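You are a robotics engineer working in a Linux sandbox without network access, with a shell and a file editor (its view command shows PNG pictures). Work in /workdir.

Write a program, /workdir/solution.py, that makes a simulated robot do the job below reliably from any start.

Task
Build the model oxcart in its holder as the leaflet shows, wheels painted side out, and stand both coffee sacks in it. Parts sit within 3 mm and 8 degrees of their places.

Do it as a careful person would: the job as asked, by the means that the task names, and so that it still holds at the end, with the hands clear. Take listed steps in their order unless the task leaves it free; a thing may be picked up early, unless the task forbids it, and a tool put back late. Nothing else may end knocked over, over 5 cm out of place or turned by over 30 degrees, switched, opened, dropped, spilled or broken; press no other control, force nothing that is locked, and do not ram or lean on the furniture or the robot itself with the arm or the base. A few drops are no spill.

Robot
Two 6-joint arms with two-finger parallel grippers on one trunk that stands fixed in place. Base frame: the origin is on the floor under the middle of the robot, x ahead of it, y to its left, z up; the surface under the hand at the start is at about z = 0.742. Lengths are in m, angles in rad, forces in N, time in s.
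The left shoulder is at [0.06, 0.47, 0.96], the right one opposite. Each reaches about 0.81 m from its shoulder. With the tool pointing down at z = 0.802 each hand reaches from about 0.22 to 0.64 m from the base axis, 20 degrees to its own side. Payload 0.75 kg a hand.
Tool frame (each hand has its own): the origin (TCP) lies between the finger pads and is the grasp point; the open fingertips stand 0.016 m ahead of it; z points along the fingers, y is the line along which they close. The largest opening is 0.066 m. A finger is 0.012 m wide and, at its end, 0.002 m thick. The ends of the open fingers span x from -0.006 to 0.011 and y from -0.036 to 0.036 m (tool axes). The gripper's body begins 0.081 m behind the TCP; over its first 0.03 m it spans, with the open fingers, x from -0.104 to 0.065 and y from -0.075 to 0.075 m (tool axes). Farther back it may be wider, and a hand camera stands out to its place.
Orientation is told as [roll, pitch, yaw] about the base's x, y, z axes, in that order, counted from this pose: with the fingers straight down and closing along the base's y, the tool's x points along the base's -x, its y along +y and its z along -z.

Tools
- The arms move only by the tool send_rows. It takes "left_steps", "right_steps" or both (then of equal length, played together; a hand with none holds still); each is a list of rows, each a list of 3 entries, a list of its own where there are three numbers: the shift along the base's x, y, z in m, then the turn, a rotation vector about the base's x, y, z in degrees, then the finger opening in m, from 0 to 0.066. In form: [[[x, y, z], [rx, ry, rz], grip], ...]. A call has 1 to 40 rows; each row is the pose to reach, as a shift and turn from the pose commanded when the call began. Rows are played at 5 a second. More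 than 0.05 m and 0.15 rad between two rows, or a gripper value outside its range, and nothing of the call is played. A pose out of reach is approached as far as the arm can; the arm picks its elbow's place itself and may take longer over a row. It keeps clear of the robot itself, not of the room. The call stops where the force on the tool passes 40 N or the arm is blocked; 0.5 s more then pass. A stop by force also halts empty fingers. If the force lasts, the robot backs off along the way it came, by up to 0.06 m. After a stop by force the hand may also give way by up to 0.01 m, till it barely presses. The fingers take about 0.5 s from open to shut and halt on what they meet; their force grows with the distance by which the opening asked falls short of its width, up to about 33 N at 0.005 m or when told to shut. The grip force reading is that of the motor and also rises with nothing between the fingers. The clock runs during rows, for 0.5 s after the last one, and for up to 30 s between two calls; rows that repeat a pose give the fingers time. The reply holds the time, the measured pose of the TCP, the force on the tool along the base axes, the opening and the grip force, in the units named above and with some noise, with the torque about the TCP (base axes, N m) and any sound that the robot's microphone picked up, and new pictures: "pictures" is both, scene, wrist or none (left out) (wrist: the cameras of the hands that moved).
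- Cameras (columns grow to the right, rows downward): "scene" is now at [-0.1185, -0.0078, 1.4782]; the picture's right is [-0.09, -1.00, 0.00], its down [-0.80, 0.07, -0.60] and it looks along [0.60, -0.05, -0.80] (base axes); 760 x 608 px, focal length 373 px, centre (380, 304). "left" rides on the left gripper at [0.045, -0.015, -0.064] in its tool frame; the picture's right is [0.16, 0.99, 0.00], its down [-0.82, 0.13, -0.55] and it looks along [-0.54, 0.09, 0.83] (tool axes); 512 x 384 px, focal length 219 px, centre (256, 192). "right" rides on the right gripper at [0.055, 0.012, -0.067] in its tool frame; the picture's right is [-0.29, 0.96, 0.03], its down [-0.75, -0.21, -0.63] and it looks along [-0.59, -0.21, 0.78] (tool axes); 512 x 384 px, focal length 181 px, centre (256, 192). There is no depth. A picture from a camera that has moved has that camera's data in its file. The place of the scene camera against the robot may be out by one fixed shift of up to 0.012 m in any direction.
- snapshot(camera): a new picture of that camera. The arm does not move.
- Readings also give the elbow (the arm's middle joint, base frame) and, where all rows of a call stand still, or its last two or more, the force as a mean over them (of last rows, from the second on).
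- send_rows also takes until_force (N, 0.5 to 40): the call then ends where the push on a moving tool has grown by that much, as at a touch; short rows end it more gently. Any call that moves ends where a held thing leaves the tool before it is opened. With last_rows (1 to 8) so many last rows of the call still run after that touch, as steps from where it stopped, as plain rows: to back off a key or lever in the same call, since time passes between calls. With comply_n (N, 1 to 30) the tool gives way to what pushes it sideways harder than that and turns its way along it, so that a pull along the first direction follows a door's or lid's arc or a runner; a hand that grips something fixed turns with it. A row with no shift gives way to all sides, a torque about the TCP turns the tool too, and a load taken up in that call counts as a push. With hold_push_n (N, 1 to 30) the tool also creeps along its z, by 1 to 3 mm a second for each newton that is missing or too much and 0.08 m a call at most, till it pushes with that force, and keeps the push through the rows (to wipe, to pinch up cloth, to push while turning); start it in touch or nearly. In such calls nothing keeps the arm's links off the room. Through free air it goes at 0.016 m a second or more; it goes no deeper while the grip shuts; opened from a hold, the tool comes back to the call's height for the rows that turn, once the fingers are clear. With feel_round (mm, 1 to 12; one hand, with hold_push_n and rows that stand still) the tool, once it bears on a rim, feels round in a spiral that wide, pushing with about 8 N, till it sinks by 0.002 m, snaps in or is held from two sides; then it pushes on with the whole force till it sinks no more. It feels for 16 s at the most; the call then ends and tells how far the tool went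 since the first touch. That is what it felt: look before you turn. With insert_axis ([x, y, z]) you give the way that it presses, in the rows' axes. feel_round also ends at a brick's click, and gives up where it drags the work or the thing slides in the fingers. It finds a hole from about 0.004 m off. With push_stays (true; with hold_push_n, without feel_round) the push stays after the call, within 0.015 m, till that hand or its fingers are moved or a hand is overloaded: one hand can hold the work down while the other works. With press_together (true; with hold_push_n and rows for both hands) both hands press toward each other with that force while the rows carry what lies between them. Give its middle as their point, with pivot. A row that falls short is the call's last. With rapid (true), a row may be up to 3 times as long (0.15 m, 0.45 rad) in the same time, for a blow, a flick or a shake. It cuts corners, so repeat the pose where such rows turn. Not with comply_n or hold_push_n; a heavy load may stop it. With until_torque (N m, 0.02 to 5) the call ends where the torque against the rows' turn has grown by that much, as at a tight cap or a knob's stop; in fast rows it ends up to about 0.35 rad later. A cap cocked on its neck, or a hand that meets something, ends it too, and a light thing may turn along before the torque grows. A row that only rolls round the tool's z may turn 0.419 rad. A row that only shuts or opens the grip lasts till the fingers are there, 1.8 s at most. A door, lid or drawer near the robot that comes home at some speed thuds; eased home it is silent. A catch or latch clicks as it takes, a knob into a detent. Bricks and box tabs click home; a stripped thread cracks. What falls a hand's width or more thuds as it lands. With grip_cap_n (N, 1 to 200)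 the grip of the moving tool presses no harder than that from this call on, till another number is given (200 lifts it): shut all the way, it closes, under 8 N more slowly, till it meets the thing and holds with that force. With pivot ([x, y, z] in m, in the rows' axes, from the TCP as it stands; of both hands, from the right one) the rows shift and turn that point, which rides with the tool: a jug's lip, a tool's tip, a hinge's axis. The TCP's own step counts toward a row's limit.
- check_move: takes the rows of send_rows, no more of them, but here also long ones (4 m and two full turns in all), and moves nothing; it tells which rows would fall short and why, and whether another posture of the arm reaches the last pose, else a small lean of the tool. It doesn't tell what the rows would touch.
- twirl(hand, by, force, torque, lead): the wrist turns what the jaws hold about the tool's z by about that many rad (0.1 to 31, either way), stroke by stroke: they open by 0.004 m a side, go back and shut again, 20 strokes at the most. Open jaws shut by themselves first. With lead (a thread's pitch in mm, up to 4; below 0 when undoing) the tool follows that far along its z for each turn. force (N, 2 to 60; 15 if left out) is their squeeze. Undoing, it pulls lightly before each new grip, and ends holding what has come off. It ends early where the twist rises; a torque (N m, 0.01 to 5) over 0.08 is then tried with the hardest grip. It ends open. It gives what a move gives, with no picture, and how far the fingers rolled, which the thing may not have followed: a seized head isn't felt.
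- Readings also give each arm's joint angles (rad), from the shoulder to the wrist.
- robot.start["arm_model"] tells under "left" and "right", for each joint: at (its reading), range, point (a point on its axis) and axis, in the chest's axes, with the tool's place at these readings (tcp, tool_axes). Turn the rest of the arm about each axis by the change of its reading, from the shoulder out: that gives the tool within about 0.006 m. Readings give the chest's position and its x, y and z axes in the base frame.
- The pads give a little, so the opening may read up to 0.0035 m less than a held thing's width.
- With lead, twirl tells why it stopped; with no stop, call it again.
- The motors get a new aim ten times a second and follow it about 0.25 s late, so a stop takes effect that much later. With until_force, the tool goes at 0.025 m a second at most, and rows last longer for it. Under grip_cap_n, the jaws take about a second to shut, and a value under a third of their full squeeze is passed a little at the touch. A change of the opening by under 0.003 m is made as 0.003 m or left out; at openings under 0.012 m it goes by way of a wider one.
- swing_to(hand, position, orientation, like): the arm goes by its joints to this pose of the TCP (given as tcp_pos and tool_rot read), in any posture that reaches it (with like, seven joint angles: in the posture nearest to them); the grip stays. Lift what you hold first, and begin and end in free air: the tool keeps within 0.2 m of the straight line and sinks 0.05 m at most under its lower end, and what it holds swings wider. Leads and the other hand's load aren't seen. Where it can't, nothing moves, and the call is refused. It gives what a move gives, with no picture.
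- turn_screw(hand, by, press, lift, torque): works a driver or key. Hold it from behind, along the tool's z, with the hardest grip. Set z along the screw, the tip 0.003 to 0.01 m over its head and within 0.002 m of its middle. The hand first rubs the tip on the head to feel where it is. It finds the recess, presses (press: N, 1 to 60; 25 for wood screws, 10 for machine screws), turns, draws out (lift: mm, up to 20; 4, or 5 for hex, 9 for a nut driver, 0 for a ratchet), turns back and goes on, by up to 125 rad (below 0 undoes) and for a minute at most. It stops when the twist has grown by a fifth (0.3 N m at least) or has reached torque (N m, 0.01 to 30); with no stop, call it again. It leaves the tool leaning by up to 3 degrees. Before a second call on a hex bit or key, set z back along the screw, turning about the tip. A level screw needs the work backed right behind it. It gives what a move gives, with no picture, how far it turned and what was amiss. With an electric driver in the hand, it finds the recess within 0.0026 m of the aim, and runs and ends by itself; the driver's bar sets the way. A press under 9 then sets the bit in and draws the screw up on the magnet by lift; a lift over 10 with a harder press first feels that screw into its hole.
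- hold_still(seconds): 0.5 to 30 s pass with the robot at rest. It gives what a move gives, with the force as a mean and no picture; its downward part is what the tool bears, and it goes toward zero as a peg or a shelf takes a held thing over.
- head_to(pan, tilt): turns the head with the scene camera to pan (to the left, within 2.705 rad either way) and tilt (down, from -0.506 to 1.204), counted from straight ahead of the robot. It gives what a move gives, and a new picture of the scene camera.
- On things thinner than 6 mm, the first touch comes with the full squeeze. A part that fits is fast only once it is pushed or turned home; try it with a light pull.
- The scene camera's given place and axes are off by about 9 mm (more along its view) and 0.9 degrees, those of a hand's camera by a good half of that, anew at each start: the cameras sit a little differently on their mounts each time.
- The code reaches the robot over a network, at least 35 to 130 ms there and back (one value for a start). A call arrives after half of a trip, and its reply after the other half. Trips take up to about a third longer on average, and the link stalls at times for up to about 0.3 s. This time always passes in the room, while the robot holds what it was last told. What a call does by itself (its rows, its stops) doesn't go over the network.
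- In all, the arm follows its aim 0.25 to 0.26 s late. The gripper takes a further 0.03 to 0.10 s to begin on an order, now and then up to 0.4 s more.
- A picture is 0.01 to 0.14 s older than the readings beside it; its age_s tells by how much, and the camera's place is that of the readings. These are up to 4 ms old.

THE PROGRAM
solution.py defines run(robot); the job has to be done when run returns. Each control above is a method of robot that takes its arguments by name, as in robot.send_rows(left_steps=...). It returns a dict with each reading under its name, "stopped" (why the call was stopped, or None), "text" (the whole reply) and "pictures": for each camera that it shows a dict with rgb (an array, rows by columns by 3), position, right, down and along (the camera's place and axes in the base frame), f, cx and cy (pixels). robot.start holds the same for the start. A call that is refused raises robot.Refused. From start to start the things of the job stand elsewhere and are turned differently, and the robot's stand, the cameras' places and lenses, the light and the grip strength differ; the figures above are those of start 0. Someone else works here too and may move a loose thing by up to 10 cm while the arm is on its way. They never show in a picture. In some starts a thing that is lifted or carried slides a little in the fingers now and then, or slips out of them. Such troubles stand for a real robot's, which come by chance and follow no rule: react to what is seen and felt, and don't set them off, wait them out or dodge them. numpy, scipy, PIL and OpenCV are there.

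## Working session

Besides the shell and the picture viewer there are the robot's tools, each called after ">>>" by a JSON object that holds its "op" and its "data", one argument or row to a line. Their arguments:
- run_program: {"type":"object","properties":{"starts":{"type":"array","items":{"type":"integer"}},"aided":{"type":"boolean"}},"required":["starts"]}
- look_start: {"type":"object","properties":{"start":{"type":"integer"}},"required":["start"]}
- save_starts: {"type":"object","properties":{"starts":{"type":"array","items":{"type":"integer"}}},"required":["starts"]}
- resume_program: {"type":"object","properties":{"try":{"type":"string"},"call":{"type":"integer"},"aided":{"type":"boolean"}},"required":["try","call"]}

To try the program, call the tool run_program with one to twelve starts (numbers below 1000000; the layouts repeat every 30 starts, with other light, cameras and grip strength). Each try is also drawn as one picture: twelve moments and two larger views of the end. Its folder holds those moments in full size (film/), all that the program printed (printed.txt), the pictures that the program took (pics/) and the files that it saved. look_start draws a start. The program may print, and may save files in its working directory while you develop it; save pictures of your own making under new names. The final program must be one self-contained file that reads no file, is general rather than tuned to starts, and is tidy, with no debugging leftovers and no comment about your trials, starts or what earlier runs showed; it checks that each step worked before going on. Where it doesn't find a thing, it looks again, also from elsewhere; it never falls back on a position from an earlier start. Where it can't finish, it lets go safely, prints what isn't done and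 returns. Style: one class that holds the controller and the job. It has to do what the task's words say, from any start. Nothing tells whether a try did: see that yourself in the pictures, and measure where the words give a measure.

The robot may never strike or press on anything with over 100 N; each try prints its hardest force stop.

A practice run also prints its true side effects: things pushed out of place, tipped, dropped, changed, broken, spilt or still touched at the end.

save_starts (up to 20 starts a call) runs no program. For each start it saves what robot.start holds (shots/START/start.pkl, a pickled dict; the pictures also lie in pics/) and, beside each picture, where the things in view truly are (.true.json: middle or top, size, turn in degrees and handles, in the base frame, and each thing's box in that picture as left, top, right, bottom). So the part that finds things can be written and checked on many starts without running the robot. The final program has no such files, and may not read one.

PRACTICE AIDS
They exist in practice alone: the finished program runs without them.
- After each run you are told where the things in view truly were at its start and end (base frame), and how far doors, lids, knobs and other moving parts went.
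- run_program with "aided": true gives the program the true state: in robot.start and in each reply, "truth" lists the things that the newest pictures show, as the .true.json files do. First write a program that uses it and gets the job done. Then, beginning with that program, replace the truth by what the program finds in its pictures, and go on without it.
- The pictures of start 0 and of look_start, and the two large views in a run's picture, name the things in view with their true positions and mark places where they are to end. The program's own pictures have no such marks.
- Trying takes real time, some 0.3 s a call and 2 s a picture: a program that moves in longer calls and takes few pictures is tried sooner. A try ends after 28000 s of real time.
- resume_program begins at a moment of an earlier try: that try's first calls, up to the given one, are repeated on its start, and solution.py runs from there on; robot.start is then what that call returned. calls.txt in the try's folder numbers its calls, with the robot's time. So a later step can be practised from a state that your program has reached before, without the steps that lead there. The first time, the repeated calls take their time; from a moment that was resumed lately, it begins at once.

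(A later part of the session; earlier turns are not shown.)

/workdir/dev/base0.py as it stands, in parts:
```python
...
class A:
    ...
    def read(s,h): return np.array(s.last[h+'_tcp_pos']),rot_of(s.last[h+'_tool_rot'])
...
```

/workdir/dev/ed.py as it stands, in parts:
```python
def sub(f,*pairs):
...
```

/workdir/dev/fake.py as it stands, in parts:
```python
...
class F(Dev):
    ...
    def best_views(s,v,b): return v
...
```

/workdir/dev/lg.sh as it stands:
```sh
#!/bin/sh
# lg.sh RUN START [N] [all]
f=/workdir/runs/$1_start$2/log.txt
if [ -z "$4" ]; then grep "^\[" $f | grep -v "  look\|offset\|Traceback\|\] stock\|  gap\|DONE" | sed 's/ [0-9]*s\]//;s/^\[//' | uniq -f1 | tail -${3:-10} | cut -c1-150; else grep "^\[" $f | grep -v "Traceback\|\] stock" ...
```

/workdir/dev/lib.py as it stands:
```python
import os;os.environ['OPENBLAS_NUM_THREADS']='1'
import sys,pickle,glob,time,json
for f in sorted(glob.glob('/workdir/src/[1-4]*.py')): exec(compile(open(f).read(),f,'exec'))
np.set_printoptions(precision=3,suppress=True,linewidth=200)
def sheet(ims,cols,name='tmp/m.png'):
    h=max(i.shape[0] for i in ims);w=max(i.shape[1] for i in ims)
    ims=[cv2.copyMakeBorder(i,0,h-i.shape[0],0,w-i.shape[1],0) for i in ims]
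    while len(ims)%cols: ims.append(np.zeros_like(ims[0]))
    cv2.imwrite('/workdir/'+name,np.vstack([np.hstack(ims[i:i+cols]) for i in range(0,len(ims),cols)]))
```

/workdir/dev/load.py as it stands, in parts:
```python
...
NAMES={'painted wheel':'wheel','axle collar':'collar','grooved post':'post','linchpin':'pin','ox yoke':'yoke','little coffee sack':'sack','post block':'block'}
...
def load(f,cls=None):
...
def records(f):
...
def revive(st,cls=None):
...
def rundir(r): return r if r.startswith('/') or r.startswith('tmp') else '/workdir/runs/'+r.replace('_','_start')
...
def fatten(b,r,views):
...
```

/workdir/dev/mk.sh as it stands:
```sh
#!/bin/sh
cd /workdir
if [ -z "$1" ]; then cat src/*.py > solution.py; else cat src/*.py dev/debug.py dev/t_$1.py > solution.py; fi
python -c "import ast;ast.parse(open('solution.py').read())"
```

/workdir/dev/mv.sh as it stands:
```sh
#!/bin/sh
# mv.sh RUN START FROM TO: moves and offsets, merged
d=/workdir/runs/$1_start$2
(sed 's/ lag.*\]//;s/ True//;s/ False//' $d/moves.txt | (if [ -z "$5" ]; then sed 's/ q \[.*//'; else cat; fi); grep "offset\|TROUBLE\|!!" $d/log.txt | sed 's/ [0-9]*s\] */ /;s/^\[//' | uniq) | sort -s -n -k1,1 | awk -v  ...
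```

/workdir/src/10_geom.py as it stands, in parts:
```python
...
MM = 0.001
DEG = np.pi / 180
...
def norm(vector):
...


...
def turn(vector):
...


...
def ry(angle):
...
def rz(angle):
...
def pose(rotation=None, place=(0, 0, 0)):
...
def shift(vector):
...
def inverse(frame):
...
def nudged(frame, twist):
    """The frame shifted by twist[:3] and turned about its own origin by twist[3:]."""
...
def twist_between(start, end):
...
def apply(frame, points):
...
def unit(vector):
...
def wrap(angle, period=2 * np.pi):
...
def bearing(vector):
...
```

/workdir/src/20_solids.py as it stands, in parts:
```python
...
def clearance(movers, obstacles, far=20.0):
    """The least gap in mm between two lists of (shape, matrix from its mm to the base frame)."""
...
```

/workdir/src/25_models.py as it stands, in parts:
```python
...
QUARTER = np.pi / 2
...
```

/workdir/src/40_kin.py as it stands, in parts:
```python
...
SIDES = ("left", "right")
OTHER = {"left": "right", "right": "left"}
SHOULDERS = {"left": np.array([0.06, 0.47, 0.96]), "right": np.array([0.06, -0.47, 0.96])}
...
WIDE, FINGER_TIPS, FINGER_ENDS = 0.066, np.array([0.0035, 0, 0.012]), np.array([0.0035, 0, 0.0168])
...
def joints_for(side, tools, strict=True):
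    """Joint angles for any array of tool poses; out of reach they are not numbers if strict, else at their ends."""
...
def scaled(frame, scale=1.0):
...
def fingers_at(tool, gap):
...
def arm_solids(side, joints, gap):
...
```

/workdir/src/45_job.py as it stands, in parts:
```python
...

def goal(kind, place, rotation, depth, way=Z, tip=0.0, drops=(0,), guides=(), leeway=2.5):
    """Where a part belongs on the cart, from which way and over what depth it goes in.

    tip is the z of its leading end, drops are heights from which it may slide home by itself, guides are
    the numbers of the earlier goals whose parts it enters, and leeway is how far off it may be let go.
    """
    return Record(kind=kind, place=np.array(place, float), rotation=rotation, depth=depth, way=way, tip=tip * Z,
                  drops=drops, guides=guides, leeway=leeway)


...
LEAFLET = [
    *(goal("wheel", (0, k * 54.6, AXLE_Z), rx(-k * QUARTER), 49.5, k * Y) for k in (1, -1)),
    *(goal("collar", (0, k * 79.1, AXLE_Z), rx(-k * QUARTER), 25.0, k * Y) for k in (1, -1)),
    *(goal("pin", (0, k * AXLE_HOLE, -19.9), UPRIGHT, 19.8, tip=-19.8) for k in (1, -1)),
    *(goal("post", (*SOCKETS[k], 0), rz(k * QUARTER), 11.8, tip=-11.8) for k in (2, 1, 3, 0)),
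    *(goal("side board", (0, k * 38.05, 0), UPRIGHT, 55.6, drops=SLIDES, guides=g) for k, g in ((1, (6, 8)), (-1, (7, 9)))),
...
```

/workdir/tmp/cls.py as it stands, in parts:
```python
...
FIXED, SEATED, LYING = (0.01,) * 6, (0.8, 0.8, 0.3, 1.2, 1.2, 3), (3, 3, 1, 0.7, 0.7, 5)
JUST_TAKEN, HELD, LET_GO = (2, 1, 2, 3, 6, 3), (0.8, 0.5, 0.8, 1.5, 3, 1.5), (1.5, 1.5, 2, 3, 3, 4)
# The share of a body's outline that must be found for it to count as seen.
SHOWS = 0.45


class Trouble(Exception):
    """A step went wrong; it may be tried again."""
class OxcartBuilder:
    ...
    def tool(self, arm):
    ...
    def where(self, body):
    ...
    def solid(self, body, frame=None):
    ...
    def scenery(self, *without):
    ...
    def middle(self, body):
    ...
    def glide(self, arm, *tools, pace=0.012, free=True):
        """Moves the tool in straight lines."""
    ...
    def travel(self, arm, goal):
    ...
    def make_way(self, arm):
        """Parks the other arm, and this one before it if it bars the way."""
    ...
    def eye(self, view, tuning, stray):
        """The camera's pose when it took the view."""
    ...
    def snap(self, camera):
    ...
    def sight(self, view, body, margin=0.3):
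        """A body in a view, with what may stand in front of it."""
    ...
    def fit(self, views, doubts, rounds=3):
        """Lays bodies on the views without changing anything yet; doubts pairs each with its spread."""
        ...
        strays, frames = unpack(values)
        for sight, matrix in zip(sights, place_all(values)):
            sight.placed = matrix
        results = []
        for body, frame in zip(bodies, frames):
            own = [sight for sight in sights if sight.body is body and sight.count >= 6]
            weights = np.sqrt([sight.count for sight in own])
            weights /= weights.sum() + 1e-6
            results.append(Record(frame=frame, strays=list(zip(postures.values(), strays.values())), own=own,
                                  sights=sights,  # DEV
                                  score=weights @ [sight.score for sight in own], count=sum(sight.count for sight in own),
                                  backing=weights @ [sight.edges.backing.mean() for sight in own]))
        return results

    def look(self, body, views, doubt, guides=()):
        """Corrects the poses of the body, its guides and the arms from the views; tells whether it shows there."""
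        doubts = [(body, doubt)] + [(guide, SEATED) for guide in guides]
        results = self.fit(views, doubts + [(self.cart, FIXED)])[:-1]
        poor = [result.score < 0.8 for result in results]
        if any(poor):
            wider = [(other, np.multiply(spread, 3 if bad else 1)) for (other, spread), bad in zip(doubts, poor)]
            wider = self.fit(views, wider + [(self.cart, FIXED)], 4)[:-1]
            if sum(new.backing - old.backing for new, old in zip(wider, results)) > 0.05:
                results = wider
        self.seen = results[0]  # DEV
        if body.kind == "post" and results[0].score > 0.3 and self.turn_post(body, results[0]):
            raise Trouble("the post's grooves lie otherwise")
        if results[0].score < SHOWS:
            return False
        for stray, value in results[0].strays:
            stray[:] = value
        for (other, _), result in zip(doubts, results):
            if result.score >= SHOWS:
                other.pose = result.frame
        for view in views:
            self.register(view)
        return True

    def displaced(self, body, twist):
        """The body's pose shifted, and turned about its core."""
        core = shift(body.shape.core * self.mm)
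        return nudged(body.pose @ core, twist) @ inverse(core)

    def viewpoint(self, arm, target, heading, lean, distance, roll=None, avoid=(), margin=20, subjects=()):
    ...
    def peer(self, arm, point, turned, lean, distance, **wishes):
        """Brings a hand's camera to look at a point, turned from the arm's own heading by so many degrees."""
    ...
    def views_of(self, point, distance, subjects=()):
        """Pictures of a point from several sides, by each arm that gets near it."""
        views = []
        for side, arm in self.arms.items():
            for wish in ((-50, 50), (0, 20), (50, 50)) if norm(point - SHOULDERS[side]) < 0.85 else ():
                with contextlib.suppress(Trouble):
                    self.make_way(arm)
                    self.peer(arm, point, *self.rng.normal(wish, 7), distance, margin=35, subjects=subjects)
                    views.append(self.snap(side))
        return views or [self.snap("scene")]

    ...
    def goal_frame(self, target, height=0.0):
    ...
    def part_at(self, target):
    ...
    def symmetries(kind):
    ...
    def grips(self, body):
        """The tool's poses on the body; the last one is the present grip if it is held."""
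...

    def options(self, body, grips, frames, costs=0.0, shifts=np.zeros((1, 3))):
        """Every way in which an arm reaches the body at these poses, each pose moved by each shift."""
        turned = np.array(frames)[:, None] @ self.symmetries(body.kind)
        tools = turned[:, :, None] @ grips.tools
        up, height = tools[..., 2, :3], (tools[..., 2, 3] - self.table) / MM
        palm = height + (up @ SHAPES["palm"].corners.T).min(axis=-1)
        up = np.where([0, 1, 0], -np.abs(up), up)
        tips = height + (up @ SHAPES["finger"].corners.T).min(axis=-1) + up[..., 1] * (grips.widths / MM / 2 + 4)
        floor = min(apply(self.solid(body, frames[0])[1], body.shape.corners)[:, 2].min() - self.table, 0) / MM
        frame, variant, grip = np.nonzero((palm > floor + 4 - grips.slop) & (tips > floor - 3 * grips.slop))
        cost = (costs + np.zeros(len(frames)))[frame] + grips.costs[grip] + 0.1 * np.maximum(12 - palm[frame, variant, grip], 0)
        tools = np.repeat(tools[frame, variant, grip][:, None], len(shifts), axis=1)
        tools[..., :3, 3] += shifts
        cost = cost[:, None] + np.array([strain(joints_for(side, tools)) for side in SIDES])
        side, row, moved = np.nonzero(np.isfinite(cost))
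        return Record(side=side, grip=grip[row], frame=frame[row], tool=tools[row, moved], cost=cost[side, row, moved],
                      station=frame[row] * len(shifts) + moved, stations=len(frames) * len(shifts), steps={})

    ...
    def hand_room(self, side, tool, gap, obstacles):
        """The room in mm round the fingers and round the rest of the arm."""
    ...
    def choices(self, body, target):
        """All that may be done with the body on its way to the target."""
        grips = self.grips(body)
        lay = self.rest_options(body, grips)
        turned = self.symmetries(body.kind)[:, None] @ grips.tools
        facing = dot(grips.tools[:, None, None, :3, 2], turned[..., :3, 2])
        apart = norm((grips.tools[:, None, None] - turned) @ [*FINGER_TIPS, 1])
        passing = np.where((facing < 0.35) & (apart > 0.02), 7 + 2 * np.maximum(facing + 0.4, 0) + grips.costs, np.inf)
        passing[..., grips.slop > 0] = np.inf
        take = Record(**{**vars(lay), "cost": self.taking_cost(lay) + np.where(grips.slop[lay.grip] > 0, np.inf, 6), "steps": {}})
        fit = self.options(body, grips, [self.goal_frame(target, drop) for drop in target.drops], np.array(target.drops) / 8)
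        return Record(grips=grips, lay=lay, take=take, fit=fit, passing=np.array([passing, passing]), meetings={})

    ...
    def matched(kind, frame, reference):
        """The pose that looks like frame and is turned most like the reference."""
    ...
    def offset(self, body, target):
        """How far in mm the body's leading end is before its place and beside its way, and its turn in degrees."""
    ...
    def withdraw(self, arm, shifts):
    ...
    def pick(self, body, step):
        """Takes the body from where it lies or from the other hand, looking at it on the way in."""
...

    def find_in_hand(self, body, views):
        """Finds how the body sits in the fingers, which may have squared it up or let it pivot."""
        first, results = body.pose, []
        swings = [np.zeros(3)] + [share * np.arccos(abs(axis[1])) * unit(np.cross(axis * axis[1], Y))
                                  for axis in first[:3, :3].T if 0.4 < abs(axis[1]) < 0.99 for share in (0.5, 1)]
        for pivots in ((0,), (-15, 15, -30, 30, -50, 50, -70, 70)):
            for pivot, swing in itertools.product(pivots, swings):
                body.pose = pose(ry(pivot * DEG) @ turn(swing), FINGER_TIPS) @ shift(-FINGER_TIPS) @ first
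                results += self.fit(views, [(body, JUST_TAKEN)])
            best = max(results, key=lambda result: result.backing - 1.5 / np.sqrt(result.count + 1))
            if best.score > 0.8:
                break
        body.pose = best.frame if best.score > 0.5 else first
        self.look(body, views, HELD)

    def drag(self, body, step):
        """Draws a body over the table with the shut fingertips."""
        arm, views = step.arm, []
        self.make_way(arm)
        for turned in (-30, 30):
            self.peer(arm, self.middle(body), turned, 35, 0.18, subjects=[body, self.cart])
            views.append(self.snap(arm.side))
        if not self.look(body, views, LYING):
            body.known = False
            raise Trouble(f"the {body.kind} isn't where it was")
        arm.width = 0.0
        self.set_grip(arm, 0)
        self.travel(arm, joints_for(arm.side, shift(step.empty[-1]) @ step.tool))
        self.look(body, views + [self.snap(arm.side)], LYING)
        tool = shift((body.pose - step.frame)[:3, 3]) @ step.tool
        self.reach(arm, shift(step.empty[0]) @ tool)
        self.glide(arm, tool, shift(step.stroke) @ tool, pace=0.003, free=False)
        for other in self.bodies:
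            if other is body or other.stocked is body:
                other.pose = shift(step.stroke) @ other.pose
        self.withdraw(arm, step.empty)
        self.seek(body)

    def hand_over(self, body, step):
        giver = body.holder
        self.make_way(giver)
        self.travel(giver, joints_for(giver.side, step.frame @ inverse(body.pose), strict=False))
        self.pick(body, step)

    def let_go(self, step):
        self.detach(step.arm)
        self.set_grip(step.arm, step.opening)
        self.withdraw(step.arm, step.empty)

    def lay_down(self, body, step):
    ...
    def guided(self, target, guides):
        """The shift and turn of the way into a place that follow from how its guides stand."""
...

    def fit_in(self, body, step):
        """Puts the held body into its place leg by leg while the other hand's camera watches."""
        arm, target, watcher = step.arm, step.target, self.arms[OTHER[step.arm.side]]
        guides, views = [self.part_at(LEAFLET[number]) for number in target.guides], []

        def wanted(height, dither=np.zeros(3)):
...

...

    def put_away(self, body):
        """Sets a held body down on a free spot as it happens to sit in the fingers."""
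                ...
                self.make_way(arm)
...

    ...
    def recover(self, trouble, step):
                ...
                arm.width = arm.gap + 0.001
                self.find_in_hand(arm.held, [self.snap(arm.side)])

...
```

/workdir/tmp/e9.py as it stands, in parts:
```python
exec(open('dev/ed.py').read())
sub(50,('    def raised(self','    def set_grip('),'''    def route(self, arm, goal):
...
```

View /workdir/tmp/m.png

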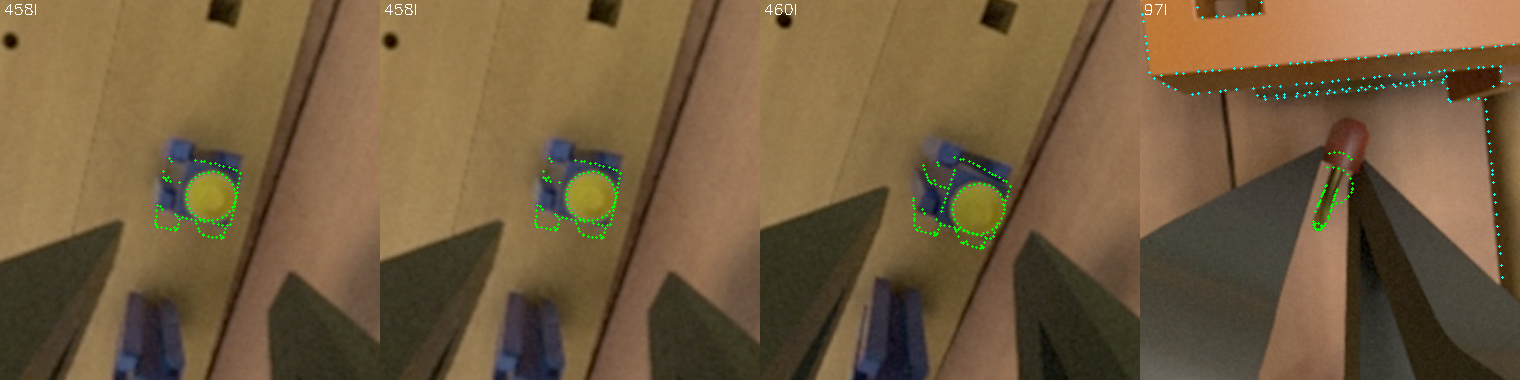

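```bash
cd /workdir && dev/mv.sh 022 41 800 850 | cut -c1-100; dev/lg.sh 022 41 800 900 | grep -v "look\|offset" | cut -c1-120 | head -20; ls runs/022_start41; grep -i "thud" runs/022_start41/calls.txt | head
```

```text
800 l - 0.008 go [-1.6 -1.5 -2.2] err [-0.8 0.8 -3.5]
801 l - 0.008 go [0.8 -0.8 3.5] err [0.4 -0.1 -0.3]
804 l - 0.008 go [3.6 23.8 32.0] err [-0.1 -0.0 -2.5]
804 TROUBLE the fingers missed the side board
806 l - 0.008 go [0.5 3.5 4.7] err [0.4 -0.3 -2.0]
808 l - go [-21.0 533.0 204.3] err [0.0 0.6 2.4]
809 r sid go [-22.0 163.1 6.6] err [3.4 3.6 17.0]
811 l - go [19.3 -448.3 -179.3] err [-0.3 -0.6 2.7]
813 TROUBLE the side board isn't where it was
816 r sid go [0.3 -590.3 249.9] err [0.5 0.4 0.6]
818 l - go [196.1 83.4 -27.7] err [1.1 1.8 0.9]
820 l - go [-48.8 -76.6 53.7] err [1.7 -0.3 -0.3]
822 l - go [-68.5 -67.6 -31.1] err [-0.6 -0.8 2.9]
824 l - go [-99.9 508.6 175.9] err [-0.4 0.5 2.9]
825 !! send_rows stopped in row 9 (right hand): the held thing left the tool; the commanded pose is 
827 r sid go [10.3 378.2 -113.8] err [-0.2 1.3 0.7]
829 r sid go [-60.0 -3.2 -57.8] err [-0.4 0.5 -1.3]
830 offset [1.4 0.7 0.6]
830 offset [1.0 0.4 0.7]
832 r sid go [-61.8 -102.4 -36.6] err [0.9 0.8 -1.1]
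835 l - go [-49.5 -577.6 -198.7] err [0.9 -0.5 2.6]
837 TROUBLE the side board isn't where it was
839 r - go [-17.6 -407.4 246.7] err [-1.3 1.2 2.0]
841 l - go [104.5 57.7 20.8] err [3.4 0.5 1.9]
843 l - go [-68.6 -55.0 30.2] err [1.9 0.4 -1.6]
845 l - go [-75.7 -20.2 -44.4] err [1.3 0.4 1.3]
848 l - go [82.1 594.4 184.8] err [2.7 0.4 2.9]
850 r - go [84.6 355.2 -167.9] err [0.5 0.2 2.8]
802 gap 0.0 of 4.65
804 TROUBLE the fingers missed the side board
805 gap 3.6 of 4.8
807 PLAN 10 side board  hL16>fL88d42 [330.7 -54.3 815.6]
813 TROUBLE the side board isn't where it was
814 gap 2.2 of 4.6
815 FAILED side board
815 REVIEW
825 !! send_rows stopped in row 9 (right hand): the held thing left the tool; the commanded pose is now the measured one
830 PLAN 10 side board  hL47>hR85>fR66d24 [440.8 -15.6 862.7]
837 TROUBLE the side board isn't where it was
838 gap 0.0 of 3.2
calls.txt
ckpt.pkl
film
film.png
log.txt
looks.pkl
moves.txt
pics
printed.txt
solution.py
stock.pkl
v
```

```bash
cd /workdir && cat dev/ed.py && cat > tmp/e.py <<'E'
exec(open('dev/ed.py').read())
sub(60,'''        return nudged(body.pose @ core, twist) @ inverse(core)
''','''        frame = nudged(body.pose @ core, twist)
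        skew = wrap(bearing(frame[1]), QUARTER)
        if body.holder and body.kind == "post" and abs(skew) < 15 * DEG:
            frame = frame @ pose(rz(skew))
        return frame @ inverse(core)
''','''"""The body's pose shifted, and turned about its core."""''','''"""The body's pose shifted, and turned about its core; a post's faces stay flat on the fingers."""''',
'''            results.append(Record(frame=frame, strays=list(zip(postures.values(), strays.values())), own=own,
                                  sights=sights,  # DEV
                                  score=weights @ [sight.score for sight in own], count=sum(sight.count for sight in own),
''','''            scores = np.array([sight.score for sight in own]) / PLAIN_EDGES.get(body.kind, 1)
            results.append(Record(frame=frame, strays=list(zip(postures.values(), strays.values())), own=own,
                                  sights=sights,  # DEV
                                  score=weights @ scores, count=sum(sight.count for sight in own),
                                  worst=scores[[sight.count >= 60 for sight in own]].min(initial=1),
''',
'''        if results[0].score < SHOWS:
            return False''','''        if results[0].score < SHOWS or body.holder and results[0].worst < 0.8 * SHOWS:
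            return False''')
sub(50,'''SHOWS = 0.45
''','''SHOWS = 0.45
# The share of its edges that stand out at all, where many run between faces of one colour.
PLAIN_EDGES = {"post": 0.72}
''')
sub(75,('    def find_in_hand(','    def drag('),'''    def find_in_hand(self, body, views, guides=()):
        """Finds how the body sits in the fingers, which may have squared it up or let it pivot."""
        first, results = body.pose, []
        swings = [np.zeros(3)] + [share * np.arccos(abs(axis[1])) * unit(np.cross(axis * axis[1], Y))
                                  for axis in first[:3, :3].T if 0.4 < abs(axis[1]) < 0.99 for share in (0.5, 1)]

        def merit(result):
            misfit = sum(abs(clearance([finger], [self.solid(body, result.frame)], 6))
                         for finger in fingers_at(np.eye(4), body.holder.gap + 0.001))
            result.misfit = misfit  # DEV
            return (result.backing - 1.5 / np.sqrt(result.count + 1) - 0.03 * max(misfit - 1.5, 0)
                    - 0.15 * abs(twist_between(first, result.frame)[4]))

        for pivots in ((0,), (-15, 15, -30, 30, -50, 50, -70, 70)):
            for pivot, swing in itertools.product(pivots, swings):
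                body.pose = pose(ry(pivot * DEG) @ turn(swing), FINGER_TIPS) @ shift(-FINGER_TIPS) @ first
                results += self.fit(views, [(body, JUST_TAKEN)])
            best = max(results, key=merit)
            if best.score > 0.8:
                break
        self.tried = results  # DEV
        body.pose = best.frame if best.score > 0.5 else first
        return self.look(body, views, HELD, guides)

    def study(self, body, point, scatter, avoid=(), beside=(), guides=()):
        """Finds how the body sits in the fingers with two more views by the other hand, which stays at the last."""
        watcher, views = self.arms[OTHER[body.holder.side]], []
        for turned in (-20, 45):
            self.peer(watcher, point, self.rng.normal(turned, scatter), 55, 0.14, avoid=avoid, margin=15,
                      subjects=[body, *beside, *guides])
            views.append(self.snap(watcher.side))
        if not self.find_in_hand(body, views + [self.snap(body.holder.side)], guides):
            raise Trouble(f"the {body.kind} doesn't show in the hand")

''')
E
python tmp/e.py; sed -n 50,100p dev/load.py | cut -c1-200
cat > dev/inhand.py <<'E'
# inhand.py RUN...: find_in_hand after each pick against the truth
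exec(open('/workdir/dev/load.py').read())
def err(b,body,views):
    F=b.where(body);P=apply(scaled(F,b.tuning[0]),body.shape.corners);p=(P.min(0)+P.max(0))/2 if body.kind in('wheel','collar') else b.middle(body)
    T=[t for v in views[-2:] for t in v.truth or [] if NAMES.get(t['name'],t['name'])==body.kind]
    if not T: return None
    t=min(T,key=lambda t:norm(p-t['centre']));return (p-t['centre'])*1e3
good=0
for r in sys.argv[1:]:
    r,*only=r.split(':');R=list(records(rundir(r)+'/looks.pkl'))
    for A,B in zip(R,R[1:]):
        if not(A[4]==LYING and B[2].holder and B[2].kind==A[2].kind) or only and str(B[0]) not in only: continue
        b=revive(A[1]);fatten(b,r,A[3])
        with contextlib.suppress(Trouble): b.look(*A[2:])
        e0=err(b,A[2],A[3]);arm=b.arms[B[2].holder.side];first=inverse(b.tool(arm))@A[2].pose
        g=b.grips(A[2]);c=np.array([inverse(t) for s in b.symmetries(A[2].kind) for t in s@g.tools]);c=[b.matched(A[2].kind,x,first) for x in c]
        first=min(c,key=lambda x:norm(twist_between(x,first)*([1e3]*3+[60]*3)))
        b=revive(B[1]);fatten(b,r,B[3]);body=B[2];old=err(b,body,B[3]);body.pose=first
        with contextlib.suppress(Trouble): b.find_in_hand(body,B[3])
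        new=err(b,body,B[3])
        if e0 is None or new is None: continue
        if max(norm(old-e0),norm(new-e0))>3.5 or only: print(r,B[0],body.kind,'old',np.round(old-e0),'new',np.round(new-e0),'%.2f'%b.seen.score,np.round(twist_between(first,body.pose)[3:]/DEG),'gap %.1f/%.1f'%(body.holder.gap*1e3,body.holder.width*1e3))
        else: good+=1
        if only:
            for x in b.tried: print('  ',np.round(twist_between(first,x.frame)*([1e3]*3+[1/DEG]*3)),x.count,'%.2f %.2f %.1f'%(x.score,x.backing,x.misfit))
print('good',good)
E
(python dev/inhand.py 022_30 022_35 022_39 021_14 021_17 021_19 > tmp/o1 2>&1 & python dev/inhand.py 022_41 022_47 022_37 021_26 021_29 021_5 > tmp/o2 2>&1; wait); cat tmp/o1 tmp/o2
```

```text
def sub(f,*pairs):
    import glob
    f=glob.glob('/workdir/src/%s_*.py'%f)[0] if isinstance(f,int) else f
    s=open(f).read()
    for a,b in zip(pairs[::2],pairs[1::2]):
        if isinstance(a,tuple):
            i=s.index(a[0]);j=s.index(a[1],i+1) if a[1] else len(s);s=s[:i]+b+s[j:]
        else:
            assert a in s,(f,a)
            s=s.replace(a,b)
    open(f,'w').write(s)
            except EOFError: return
def revive(st,cls=None):
    b=object.__new__(cls or OxcartBuilder);vars(b).update(st)
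    if not hasattr(b,'latest'): b.latest={s:Record(camera=s,f=200.,centre=np.array([256,192.]),stray={k:np.zeros(6) for k in MOUNT}) for s in SIDES}
    for v in b.latest.values():
        if not hasattr(v,'rgb'): v.rgb=np.zeros((384,512,3),np.uint8)
    for x in b.bodies:
        vars(x).setdefault('origin',None);vars(x).setdefault('setbacks',0)
    for x in b.bodies:
        for k in ('home','entered'):
            g=getattr(x,k)
            if g: setattr(x,k,[t for t in LEAFLET if t.kind==g.kind and np.allclose(t.place,g.place,atol=3)][0])
    return b
def rundir(r): return r if r.startswith('/') or r.startswith('tmp') else '/workdir/runs/'+r.replace('_','_start')
def ckpt(r,call,cls=None):
    return revive([st for n,st in records(rundir(r)+'/ckpt.pkl') if n<=call][-1],cls)
def layout(n,cls=None):
    fs=sorted(f for f in glob.glob('/workdir/runs/*/stock.pkl') if int(f.split('start')[1].split('/')[0])%30==n and f>'/workdir/runs/019' and '019_start16' not in f)
    if fs: return revive(next(records(fs[-1]))[0],cls)
    b=stocked_load(n,cls)[0];del b.latest
    for x in b.bodies: x.stocked={'post':b.block,'side board':b.rack,'end board':b.rack}.get(x.kind)
    return revive(vars(b),cls)
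def fatten(b,r,views):
    for v in views:
        v.rgb=np.ascontiguousarray(cv2.imread(rundir(r)+'/v/%d.png'%v.call));v.cache={};b.register(v)
    return views
def looked(r,call,cls=None):
    for n,st,body,views,doubt,guides in records(rundir(r)+'/looks.pkl'):
        if n>=call: break
    b=revive(st,cls);return b,body,fatten(b,r,views),doubt,guides
def topview(b,k=0.9,extra=()):
    im=np.full((int(700*k),int(1000*k),3),255,np.uint8)
    P=lambda p:np.int32(np.c_[(0.5-p[:,1])*1e3*k,(0.8-p[:,0])*1e3*k])
    for sh,m in sorted(b.scenery(),key=lambda s:s[0] is SHAPES['cart']):
        for pts,paint in sh.solids:
            h=cv2.convexHull(P(apply(m,pts)));c=COLOURS[paint][::-1]
            cv2.polylines(im,[h],True,c,1) if sh.radius>85 else cv2.fillPoly(im,[h],c)
    for sh,m in extra:
        for pts,paint in sh.solids: cv2.polylines(im,[cv2.convexHull(P(apply(m,pts)))],True,(0,200,0),1)
    for s in SHOULDERS.values(): cv2.circle(im,tuple(P(s[None])[0]),int(600*k),(200,200,200),1)
    return im
def show_looks(r,calls,half=None,size=380,cols=4,last=2,refit=True,plain=False):
    ims=[]
    for c in calls:
        b,body,views,doubt,guides=looked(r,c)
        if refit:
            try: b.look(body,views,doubt,guides)
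            except Trouble: pass
        for v in views[-last:]:
            c0=apply(inverse(v.eye),b.middle(body));p=project(v,c0);h=(half or body.shape.radius*1.5)*MM*v.f/max(c0[2],.03);k=size/(2*h);M=np.array([[k,0,-k*(p[0]-h)],[0,k,-k*(p[1]-h)]])
            im=cv2.warpAffine(v.rgb[...,::-1],M,(size,size),flags=cv2.INTER_CUBIC);im=np.uint8(255*(im/255)**.7)
022_30 315 pin old [ 2. -1. -6.] new [ 1.  1. -0.] 0.79 [-1.  2.  0.] gap 10.9/11.8
022_30 434 post old [-1. -3. -0.] new [-2. -3. -0.] 0.95 [-3.  4. -3.] gap 15.6/16.3
022_30 626 end board old [ 0. -3.  6.] new [-0.  0. -0.] 0.72 [-1. -0.  1.] gap 4.1/5.0
022_35 97 pin old [3. 2. 7.] new [0. 0. 1.] 0.97 [-16.   5.  28.] gap 10.2/15.1
021_14 163 post old [ 0. -9.  3.] new [1. 0. 1.] 0.79 [0. 0. 0.] gap 16.2/16.9
021_14 271 side board old [ 2.  3. -1.] new [ 2.  4. -1.] 0.93 [ 1. -2.  1.] gap 4.3/5.1
021_14 432 end board old [ 0.  0. -1.] new [ 0. -1. -3.] 0.92 [-1.  0. -1.] gap 4.3/5.1
021_17 294 side board old [-0. -2.  5.] new [-0. -2.  6.] 0.81 [-1. -9. -3.] gap 3.6/4.6
021_19 429 sack old [-0.  1. 35.] new [ 0.  1. 34.] 0.77 [-1. -1.  0.] gap 18.9/18.8
021_19 465 sack old [ 1.  0. 32.] new [ 0.  0. 31.] 0.86 [ 0.  0. -1.] gap 18.9/18.8
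good 75
022_41 661 post old [-4. -1.  2.] new [-4. -1.  2.] 0.69 [-0. -8. -0.] gap 14.6/15.3
022_41 766 side board old [-11.  -7.  36.] new [ 0. -0.  0.] 0.64 [-0. -0. -0.] gap 3.8/4.6
022_47 419 pin old [-1. -1.  6.] new [-1. -1.  6.] 0.76 [ 1. 24. -4.] gap 10.1/11.0
022_37 164 collar old [-1.  3.  1.] new [-2.  3.  0.] 0.86 [-5.  9. -8.] gap 20.7/21.7
022_37 1500 post old [-2. -5.  3.] new [-1.  1.  3.] 0.85 [-0. -1. -0.] gap 15.3/15.7
021_29 148 post old [  0. -12.   5.] new [-2.  2.  2.] 0.85 [ 2.  1. -0.] gap 15.9/16.5
021_29 321 end board old [-1. -3. -0.] new [ 1. -4.  4.] 0.97 [  5. -16.   2.] gap 4.2/5.0
021_5 295 side board old [-1.  2. -3.] new [-0.  1. -2.] 0.89 [-1.  2. -0.] gap 3.6/4.7
good 54
```

```bash
cd /workdir && cat > tmp/e.py <<'E'
exec(open('dev/ed.py').read())
sub(75,('    def hand_over(','    def let_go('),'''    def hand_over(self, body, step):
        """Passes the body to the other hand, unless it turns out to sit otherwise than the plan assumed."""
        giver, assumed = body.holder, body.pose
        self.make_way(giver)
        self.travel(giver, joints_for(giver.side, step.frame @ inverse(body.pose), strict=False))
        self.study(body, self.middle(body), 8)
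        if norm((inverse(assumed) - inverse(body.pose)) @ [*FINGER_TIPS, 1]) < 0.004 and \\
                norm(twist_between(assumed, body.pose)[3:]) < 6 * DEG:
            self.pick(body, step)

''',
('    def fit_in(','    def put_away('),'''    def thread(self, body, step):
        """Brings the held body into its place leg by leg while the other hand's camera watches."""
        arm, target = step.arm, step.target
        guides = [self.part_at(LEAFLET[number]) for number in target.guides]

        def wanted(height, dither=np.zeros(3)):
            frame = self.matched(body.kind, self.goal_frame(target, height), step.tool @ body.pose)
            frame = frame @ pose(rz(dither[2] / (3 * body.shape.half[0])), dither * [MM, MM, 0])
            return nudged(frame, self.guided(target, guides) * np.clip(2.4 * height / target.depth - 1.2, 0, 1)) @ inverse(body.pose)

        def check():
            if not self.look(body, [self.snap(side) for side in SIDES], HELD, guides):
                raise Trouble(f"the {body.kind} doesn't show in the hand")

        def has_come(height, leeway):
            if self.offset(body, target)[0] < height + 4:
                check()
            before, beside, _ = self.offset(body, target)
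            return before < height + 3.5 and beside < leeway

        def advance():
            before, stalls = self.offset(body, target)[0], 0
            while before > step.drop + (2.2 if target.way[2] else 0.8) and stalls < 2:
                leg = 7 + 3 * stalls + 0.15 * (target.depth - before)
                self.glide(arm, wanted(max(before - leg, step.drop - 1.5 - 3 * stalls)), pace=0.004, free=False)
                earlier, (before, beside, _) = before, self.offset(body, target)
                stalls += (earlier - before < 2) + 2 * (beside > 4.5)
            return has_come(step.drop, target.leeway + 0.1 * attempt)

        mouth = apply(self.goal_frame(target, target.depth + 1), target.tip * self.mm)
        avoid = [solid for way in (0, step.loaded[-1], step.empty[-1])
                 for solid in arm_solids(arm.side, joints_for(arm.side, shift(way) @ step.tool), step.opening)]
        entry, hover = target.depth - max(6, target.depth / 4.5), target.depth + 6
        misses = jams = 0
        for attempt in range(16):
            if attempt % 4 == 0:
                self.study(body, mouth, 3 * attempt, avoid + [self.solid(body)], [self.cart], guides)
            if min(np.add(self.hand_room(arm.side, wanted(step.drop), arm.gap, self.scenery()), (3, 0))) < 0:
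                raise Trouble(f"the {body.kind} has turned in the fingers")
            self.glide(arm, wanted(hover), free=hover > target.depth)
            check()
            dither = self.rng.normal(size=3) * np.clip(0.2 * (misses - 1), 0, 1.1) * (hover > target.depth)
            self.glide(arm, wanted(hover - 3, dither), wanted(max(min(entry, hover - 9), step.drop), dither), pace=0.003, free=False)
            if has_come(entry, max(target.leeway, 2.5)) and advance():
                return
            hover = self.offset(body, target)[0] + 5
            jams += step.drop + 3.5 < hover - 5 < target.catch
            if jams == 2:
                break
            if hover > entry + 6:
                hover, misses = target.depth + 6, misses + 1
                self.glide(arm, wanted(target.depth + 3), shift(step.loaded[-1]) @ wanted(step.drop), free=False)
        raise Trouble(f"the {body.kind} doesn't go in")

    def fit_in(self, body, step):
        """Puts the held body into its place; one that is well in is let go even if it hasn't come home."""
        self.make_way(step.arm)
        self.travel(step.arm, joints_for(step.arm.side, shift(step.loaded[-1]) @ step.tool))
        try:
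            self.thread(body, step)
        except Trouble:
            before, beside, _ = self.offset(body, step.target)
            if before > step.target.catch or beside > 7:
                raise
        body.entered = step.target
        self.let_go(step)
        if not self.inspect(body, [self.snap(side) for side in SIDES]):
            raise Trouble(f"the {body.kind} isn't in its place")

    def inspect(self, body, views):
        """Checks that the body has come home in the place that it has entered; in doubt, again from all round."""
        target = body.entered
        heights = np.linspace(0, self.offset(body, target)[0], 1 + int(max(self.offset(body, target)[0], 0) / 4))
        for limit in (2.0, 2.6):
            body.pose = self.matched(body.kind, self.goal_frame(target), body.pose)
            views, results = self.best_views(views or self.views_of(self.middle(body), 0.15, [body, self.cart]), body), []
            for height in heights:
                body.pose = self.matched(body.kind, self.goal_frame(target, height), body.pose)
                results += self.fit(views, [(body, LET_GO)])
            body.pose = max(results, key=lambda result: result.backing + 0.05 * (result is results[0])).frame
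            body.known = self.look(body, views, LET_GO)
            before, beside, turned = self.offset(body, target)
            body.home = target if body.known and np.hypot(before, beside) < limit and turned < 2.8 * limit else None
            if body.home:
                return True
            views = None
        return False

''')
sub(45,'''                  drops=drops, guides=guides, leeway=leeway)''','''                  drops=drops, guides=guides, leeway=leeway, catch=max(depth / 2, drops[-1] + 3))''','leeway=2.5','leeway=4.5')
sub(60,'if norm(point - SHOULDERS[side]) < 0.85 else ():','if norm(point - SHOULDERS[side]) < 0.85 and not arm.held else ():',
'by each arm that gets near it','by each free hand that gets near it')
sub(70,'costs=0.0, shifts=np.zeros((1, 3))):','costs=0.0, shifts=np.zeros((1, 3)), care=1.0):','cost[:, None] + np.array([strain','cost[:, None] + care * np.array([strain',
'np.array(target.drops) / 8)','np.array(target.drops) / 8, care=2.5)')
sub(80,'self.find_in_hand(arm.held, [self.snap(arm.side)])','self.find_in_hand(arm.held, [self.snap(side) for side in SIDES])')
E
python tmp/e.py; cat dev/fake.py | cut -c1-220
```

```text
# offline dry run of the job with a kinematic robot and blind looks
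exec(open('/workdir/dev/load.py').read())
exec(compile(open('/workdir/dev/debug.py').read(),'/workdir/dev/debug.py','exec'))
class R:
    class Refused(Exception): pass
    def __init__(s,start): s.start=start;s.r=dict(start)
    def send_rows(s,**k):
        for h in SIDES:
            if h+'_steps' in k:
                a,b_,g=k[h+'_steps'][-1];arm=B.arms[h];q=joints_for(h,nudged(links(h,arm.aim)[2],np.r_[a,np.radians(b_)]),False)
                assert np.isfinite(q).all(),'aim out of range'
                q=q-np.choose(arm.way,lead(q))
                s.r[h+'_joint angles']=np.insert(q*READING_SIGNS[h],2,0);s.r[h+'_finger_gap']=g or max(arm.width-.001,0);s.r[h+'_tcp_pos']=links(h,q)[2][:3,3];s.r['clock']+=.5+.2*len(k[h+'_steps'])
        return dict(s.r,stopped=None)
    snapshot=swing_to=hold_still=send_rows
class F(Dev):
    def look(s,*a,**k): return True
    def find_in_hand(s,*a): pass
    def seek(s,x):
        x.known=x.pose is not None
        if not x.known: raise Trouble('lost')
    def snap(s,c): return s.latest.get(c)
    def best_views(s,v,b): return v
    def showing(s,v,b): return 1
os.makedirs('/workdir/tmp/fake',exist_ok=True);os.chdir('/workdir/tmp/fake')
for n in map(int,sys.argv[1:]):
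    B=layout(n,F);st={'clock':0}
    for h,a in B.arms.items(): st.update({h+'_joint angles':np.insert(a.read*READING_SIGNS[h],2,0),h+'_finger_gap':WIDE,h+'_tcp_pos':links(h,a.read)[2][:3,3]})
    ROBOT=B.robot=Counted(R(st));t=time.time();print(n,[x.kind for x in B.bodies if not x.known],end=': ');LIMIT=6
    os.system(f'rm -rf /workdir/tmp/fake/{n}');os.makedirs(f'/workdir/tmp/fake/{n}');os.chdir(f'/workdir/tmp/fake/{n}')
    for a in B.arms.values(): B.park(a)
    try: B.clear_the_site();B.build()
    except SystemError as e: print(e,end='')
    print(ROBOT.n,round(ROBOT.clock),round(time.time()-t),flush=True)
```

```bash
cd /workdir && cat > tmp/e.py <<'E'
exec(open('dev/ed.py').read())
sub(75,'''                raise
        body.entered = step.target''','''                raise
            self.withdraw(step.arm, [0.001 * unit(step.loaded[0])])
        body.entered = step.target''',
'''            body.known = self.look(body, views, LET_GO)
''','''            seen = self.look(body, views, LET_GO)
''','target if body.known and np.hypot','target if seen and np.hypot','''            views = None
        return False''','''            views = None
        body.known = seen
        return False''')
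sub('dev/fake.py','def find_in_hand(s,*a): pass','def find_in_hand(s,*a): return True\n    def fit(s,v,d,*a): return [Record(frame=d[0][0].pose,backing=1)]')
E
python tmp/e.py; (timeout 560 python dev/fake.py 5 7 9 > tmp/o1 2>&1 & timeout 560 python dev/fake.py 11 17 29 > tmp/o2 2>&1; wait); cat tmp/o1 tmp/o2; for n in 5 7 9 11 17 29; do echo -n "$n: "; grep PLAN tmp/fake/$n/log.txt | awk '{k=$4; for(i=5;i<=NF;i++) if($i ~ /^p[LR].*f/ && k!=p){printf "%s ",$i;p=k}}'; echo; done
```

```text
5 []: pi~ pi~ wh wh co co pi pi po po po po si si en en yo pi sa sa 382 1156 87
7 ['yoke']: co~ co~ pi~ wh wh co co pi pi po po po po si si en en yo*** FAILED yo*** FAILED too many troubles362 1052 131
9 []: co~ pi~ wh wh co co pi pi po po po po si si en en yo pi sa sa 457 1377 87
11 []: pi~ wh wh co co pi pi po po po po si si en en yo pi sa sa 399 1222 64
17 []: wh wh co co pi pi po po po po si si en en yo pi sa sa 396 1194 53
29 []: (drag)co~ co~ pi~ (drag)wh wh co co pi pi po po po po si si en en yo pi sa sa 390 1171 113
5: pL0>lL0>pL33>fL-57 pL33>fL-67 pR44>fR-48 pL33>fL-58 pR0>lR0>pR44>fR-48 pL33>fL-57 pL-55>fL38 pL11>fL11 pL33>fL33 pL1>fL0 pL0>fL0 pR55>hL41>fL55 pR55>fR55 pR55>fR55d12 pR33>fR33 pL11>fL11 pL22>fL-68 pR44>fR44 pR33>fR33 
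7: pR33>lR33>pL-55>fL38 pL-11>lL-11>pL11>fL-79 pL11>lL11>pR22>hL-50>fL-30 pR44>fR-48 pL-55>fL38 pR44>fR-46 pL11>lL11>pL33>fL-57 pL22>lL22>pR22>fR-68 pL22>fL22 pL55>fL55 pL0>fL0 pL22>fL22 pR-22>hL40>fL55 pR-55>fR-55 pR-23>hL-24>fL-66d24 pR33>fR33 
9: pR-33!17>lR-33>pL22>fL-69 pL22>lL22>pL11>fL-79 pL22>fL-69 pR44>fR-46 pL22>fL-69 pR44>fR-46 pL11>fL-79 pL0>lL0>pR33>fR-57 pL56>hR84>hL-73>hR72>fR66 pL22>hR-64>lR2>pR35>fR-55 pL22>fL22 pL55>fL55 pR22>fR22 pR22>fR22 pR-0>hL89>hR62>fR73d34 pR22>fR22 pL11>fL11 pL22>fL-68 pR33>fR33 pR22>fR22 
11: pR-26>lR-22>pL-55>fL35 pL44>fL-48 pR44>fR-53 pR33>lR33>pL44>fL-53 pR44>fR-48 pL33>fL-57 pR22>fR-68 pL55>fL55 pL33>hR-75>hL-73>fL-55 pL22>fL22 pL44>fL44 pR-66>fR-66d24 pR-55>fR-55 pR22>hL66>fL66d42!7 pR55>fR55d12 pL1>fL0 pL-22>fL68 pR55>fR55 pR44>fR44 
17: pR44>fR-48 pL33>fL-58 pR44>fR-46 pL11>fL-79 pL0>lL0>pR22>fR-68 pL-44>hR44>hL-74>fL-66 pL44>lL-46>pR35>fR-55 pL22>fL22 pL44>fL44 pR55>fR55 pR33>fR33 pR56>hL-89>fL-77d42 pR33>fR33 pL11>fL11 pL33>fL-57 pR44>fR44 pR33>fR33 
29: pL11>lL11>pL22>fL-69 pL33>lL33>pL11>fL-79 pL11>fL-79 pR44>fR-46 pL22>fL-69 pL22>lL22>pR44>fR-46 pL11>fL-79 pR22>fR-68 pL44>fL44 pL-66>fL-66 pL-0>fL0 pL33>fL33 pR-66>fR-66d24 pR22>fR22 pR-66>fR-66d24 pR33>fR33 pL11>fL11 pL22>fL-68 pR44>fR44 pR33>fR33 
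```

```bash
cd /workdir && dev/mk.sh job && rm -rf src_bak4 && cp -r src src_bak4 && df -h . | tail -1 && du -sh runs
```

```text
/dev/vda        252G  6.2G   76G   8% /
4.2G	runs
```

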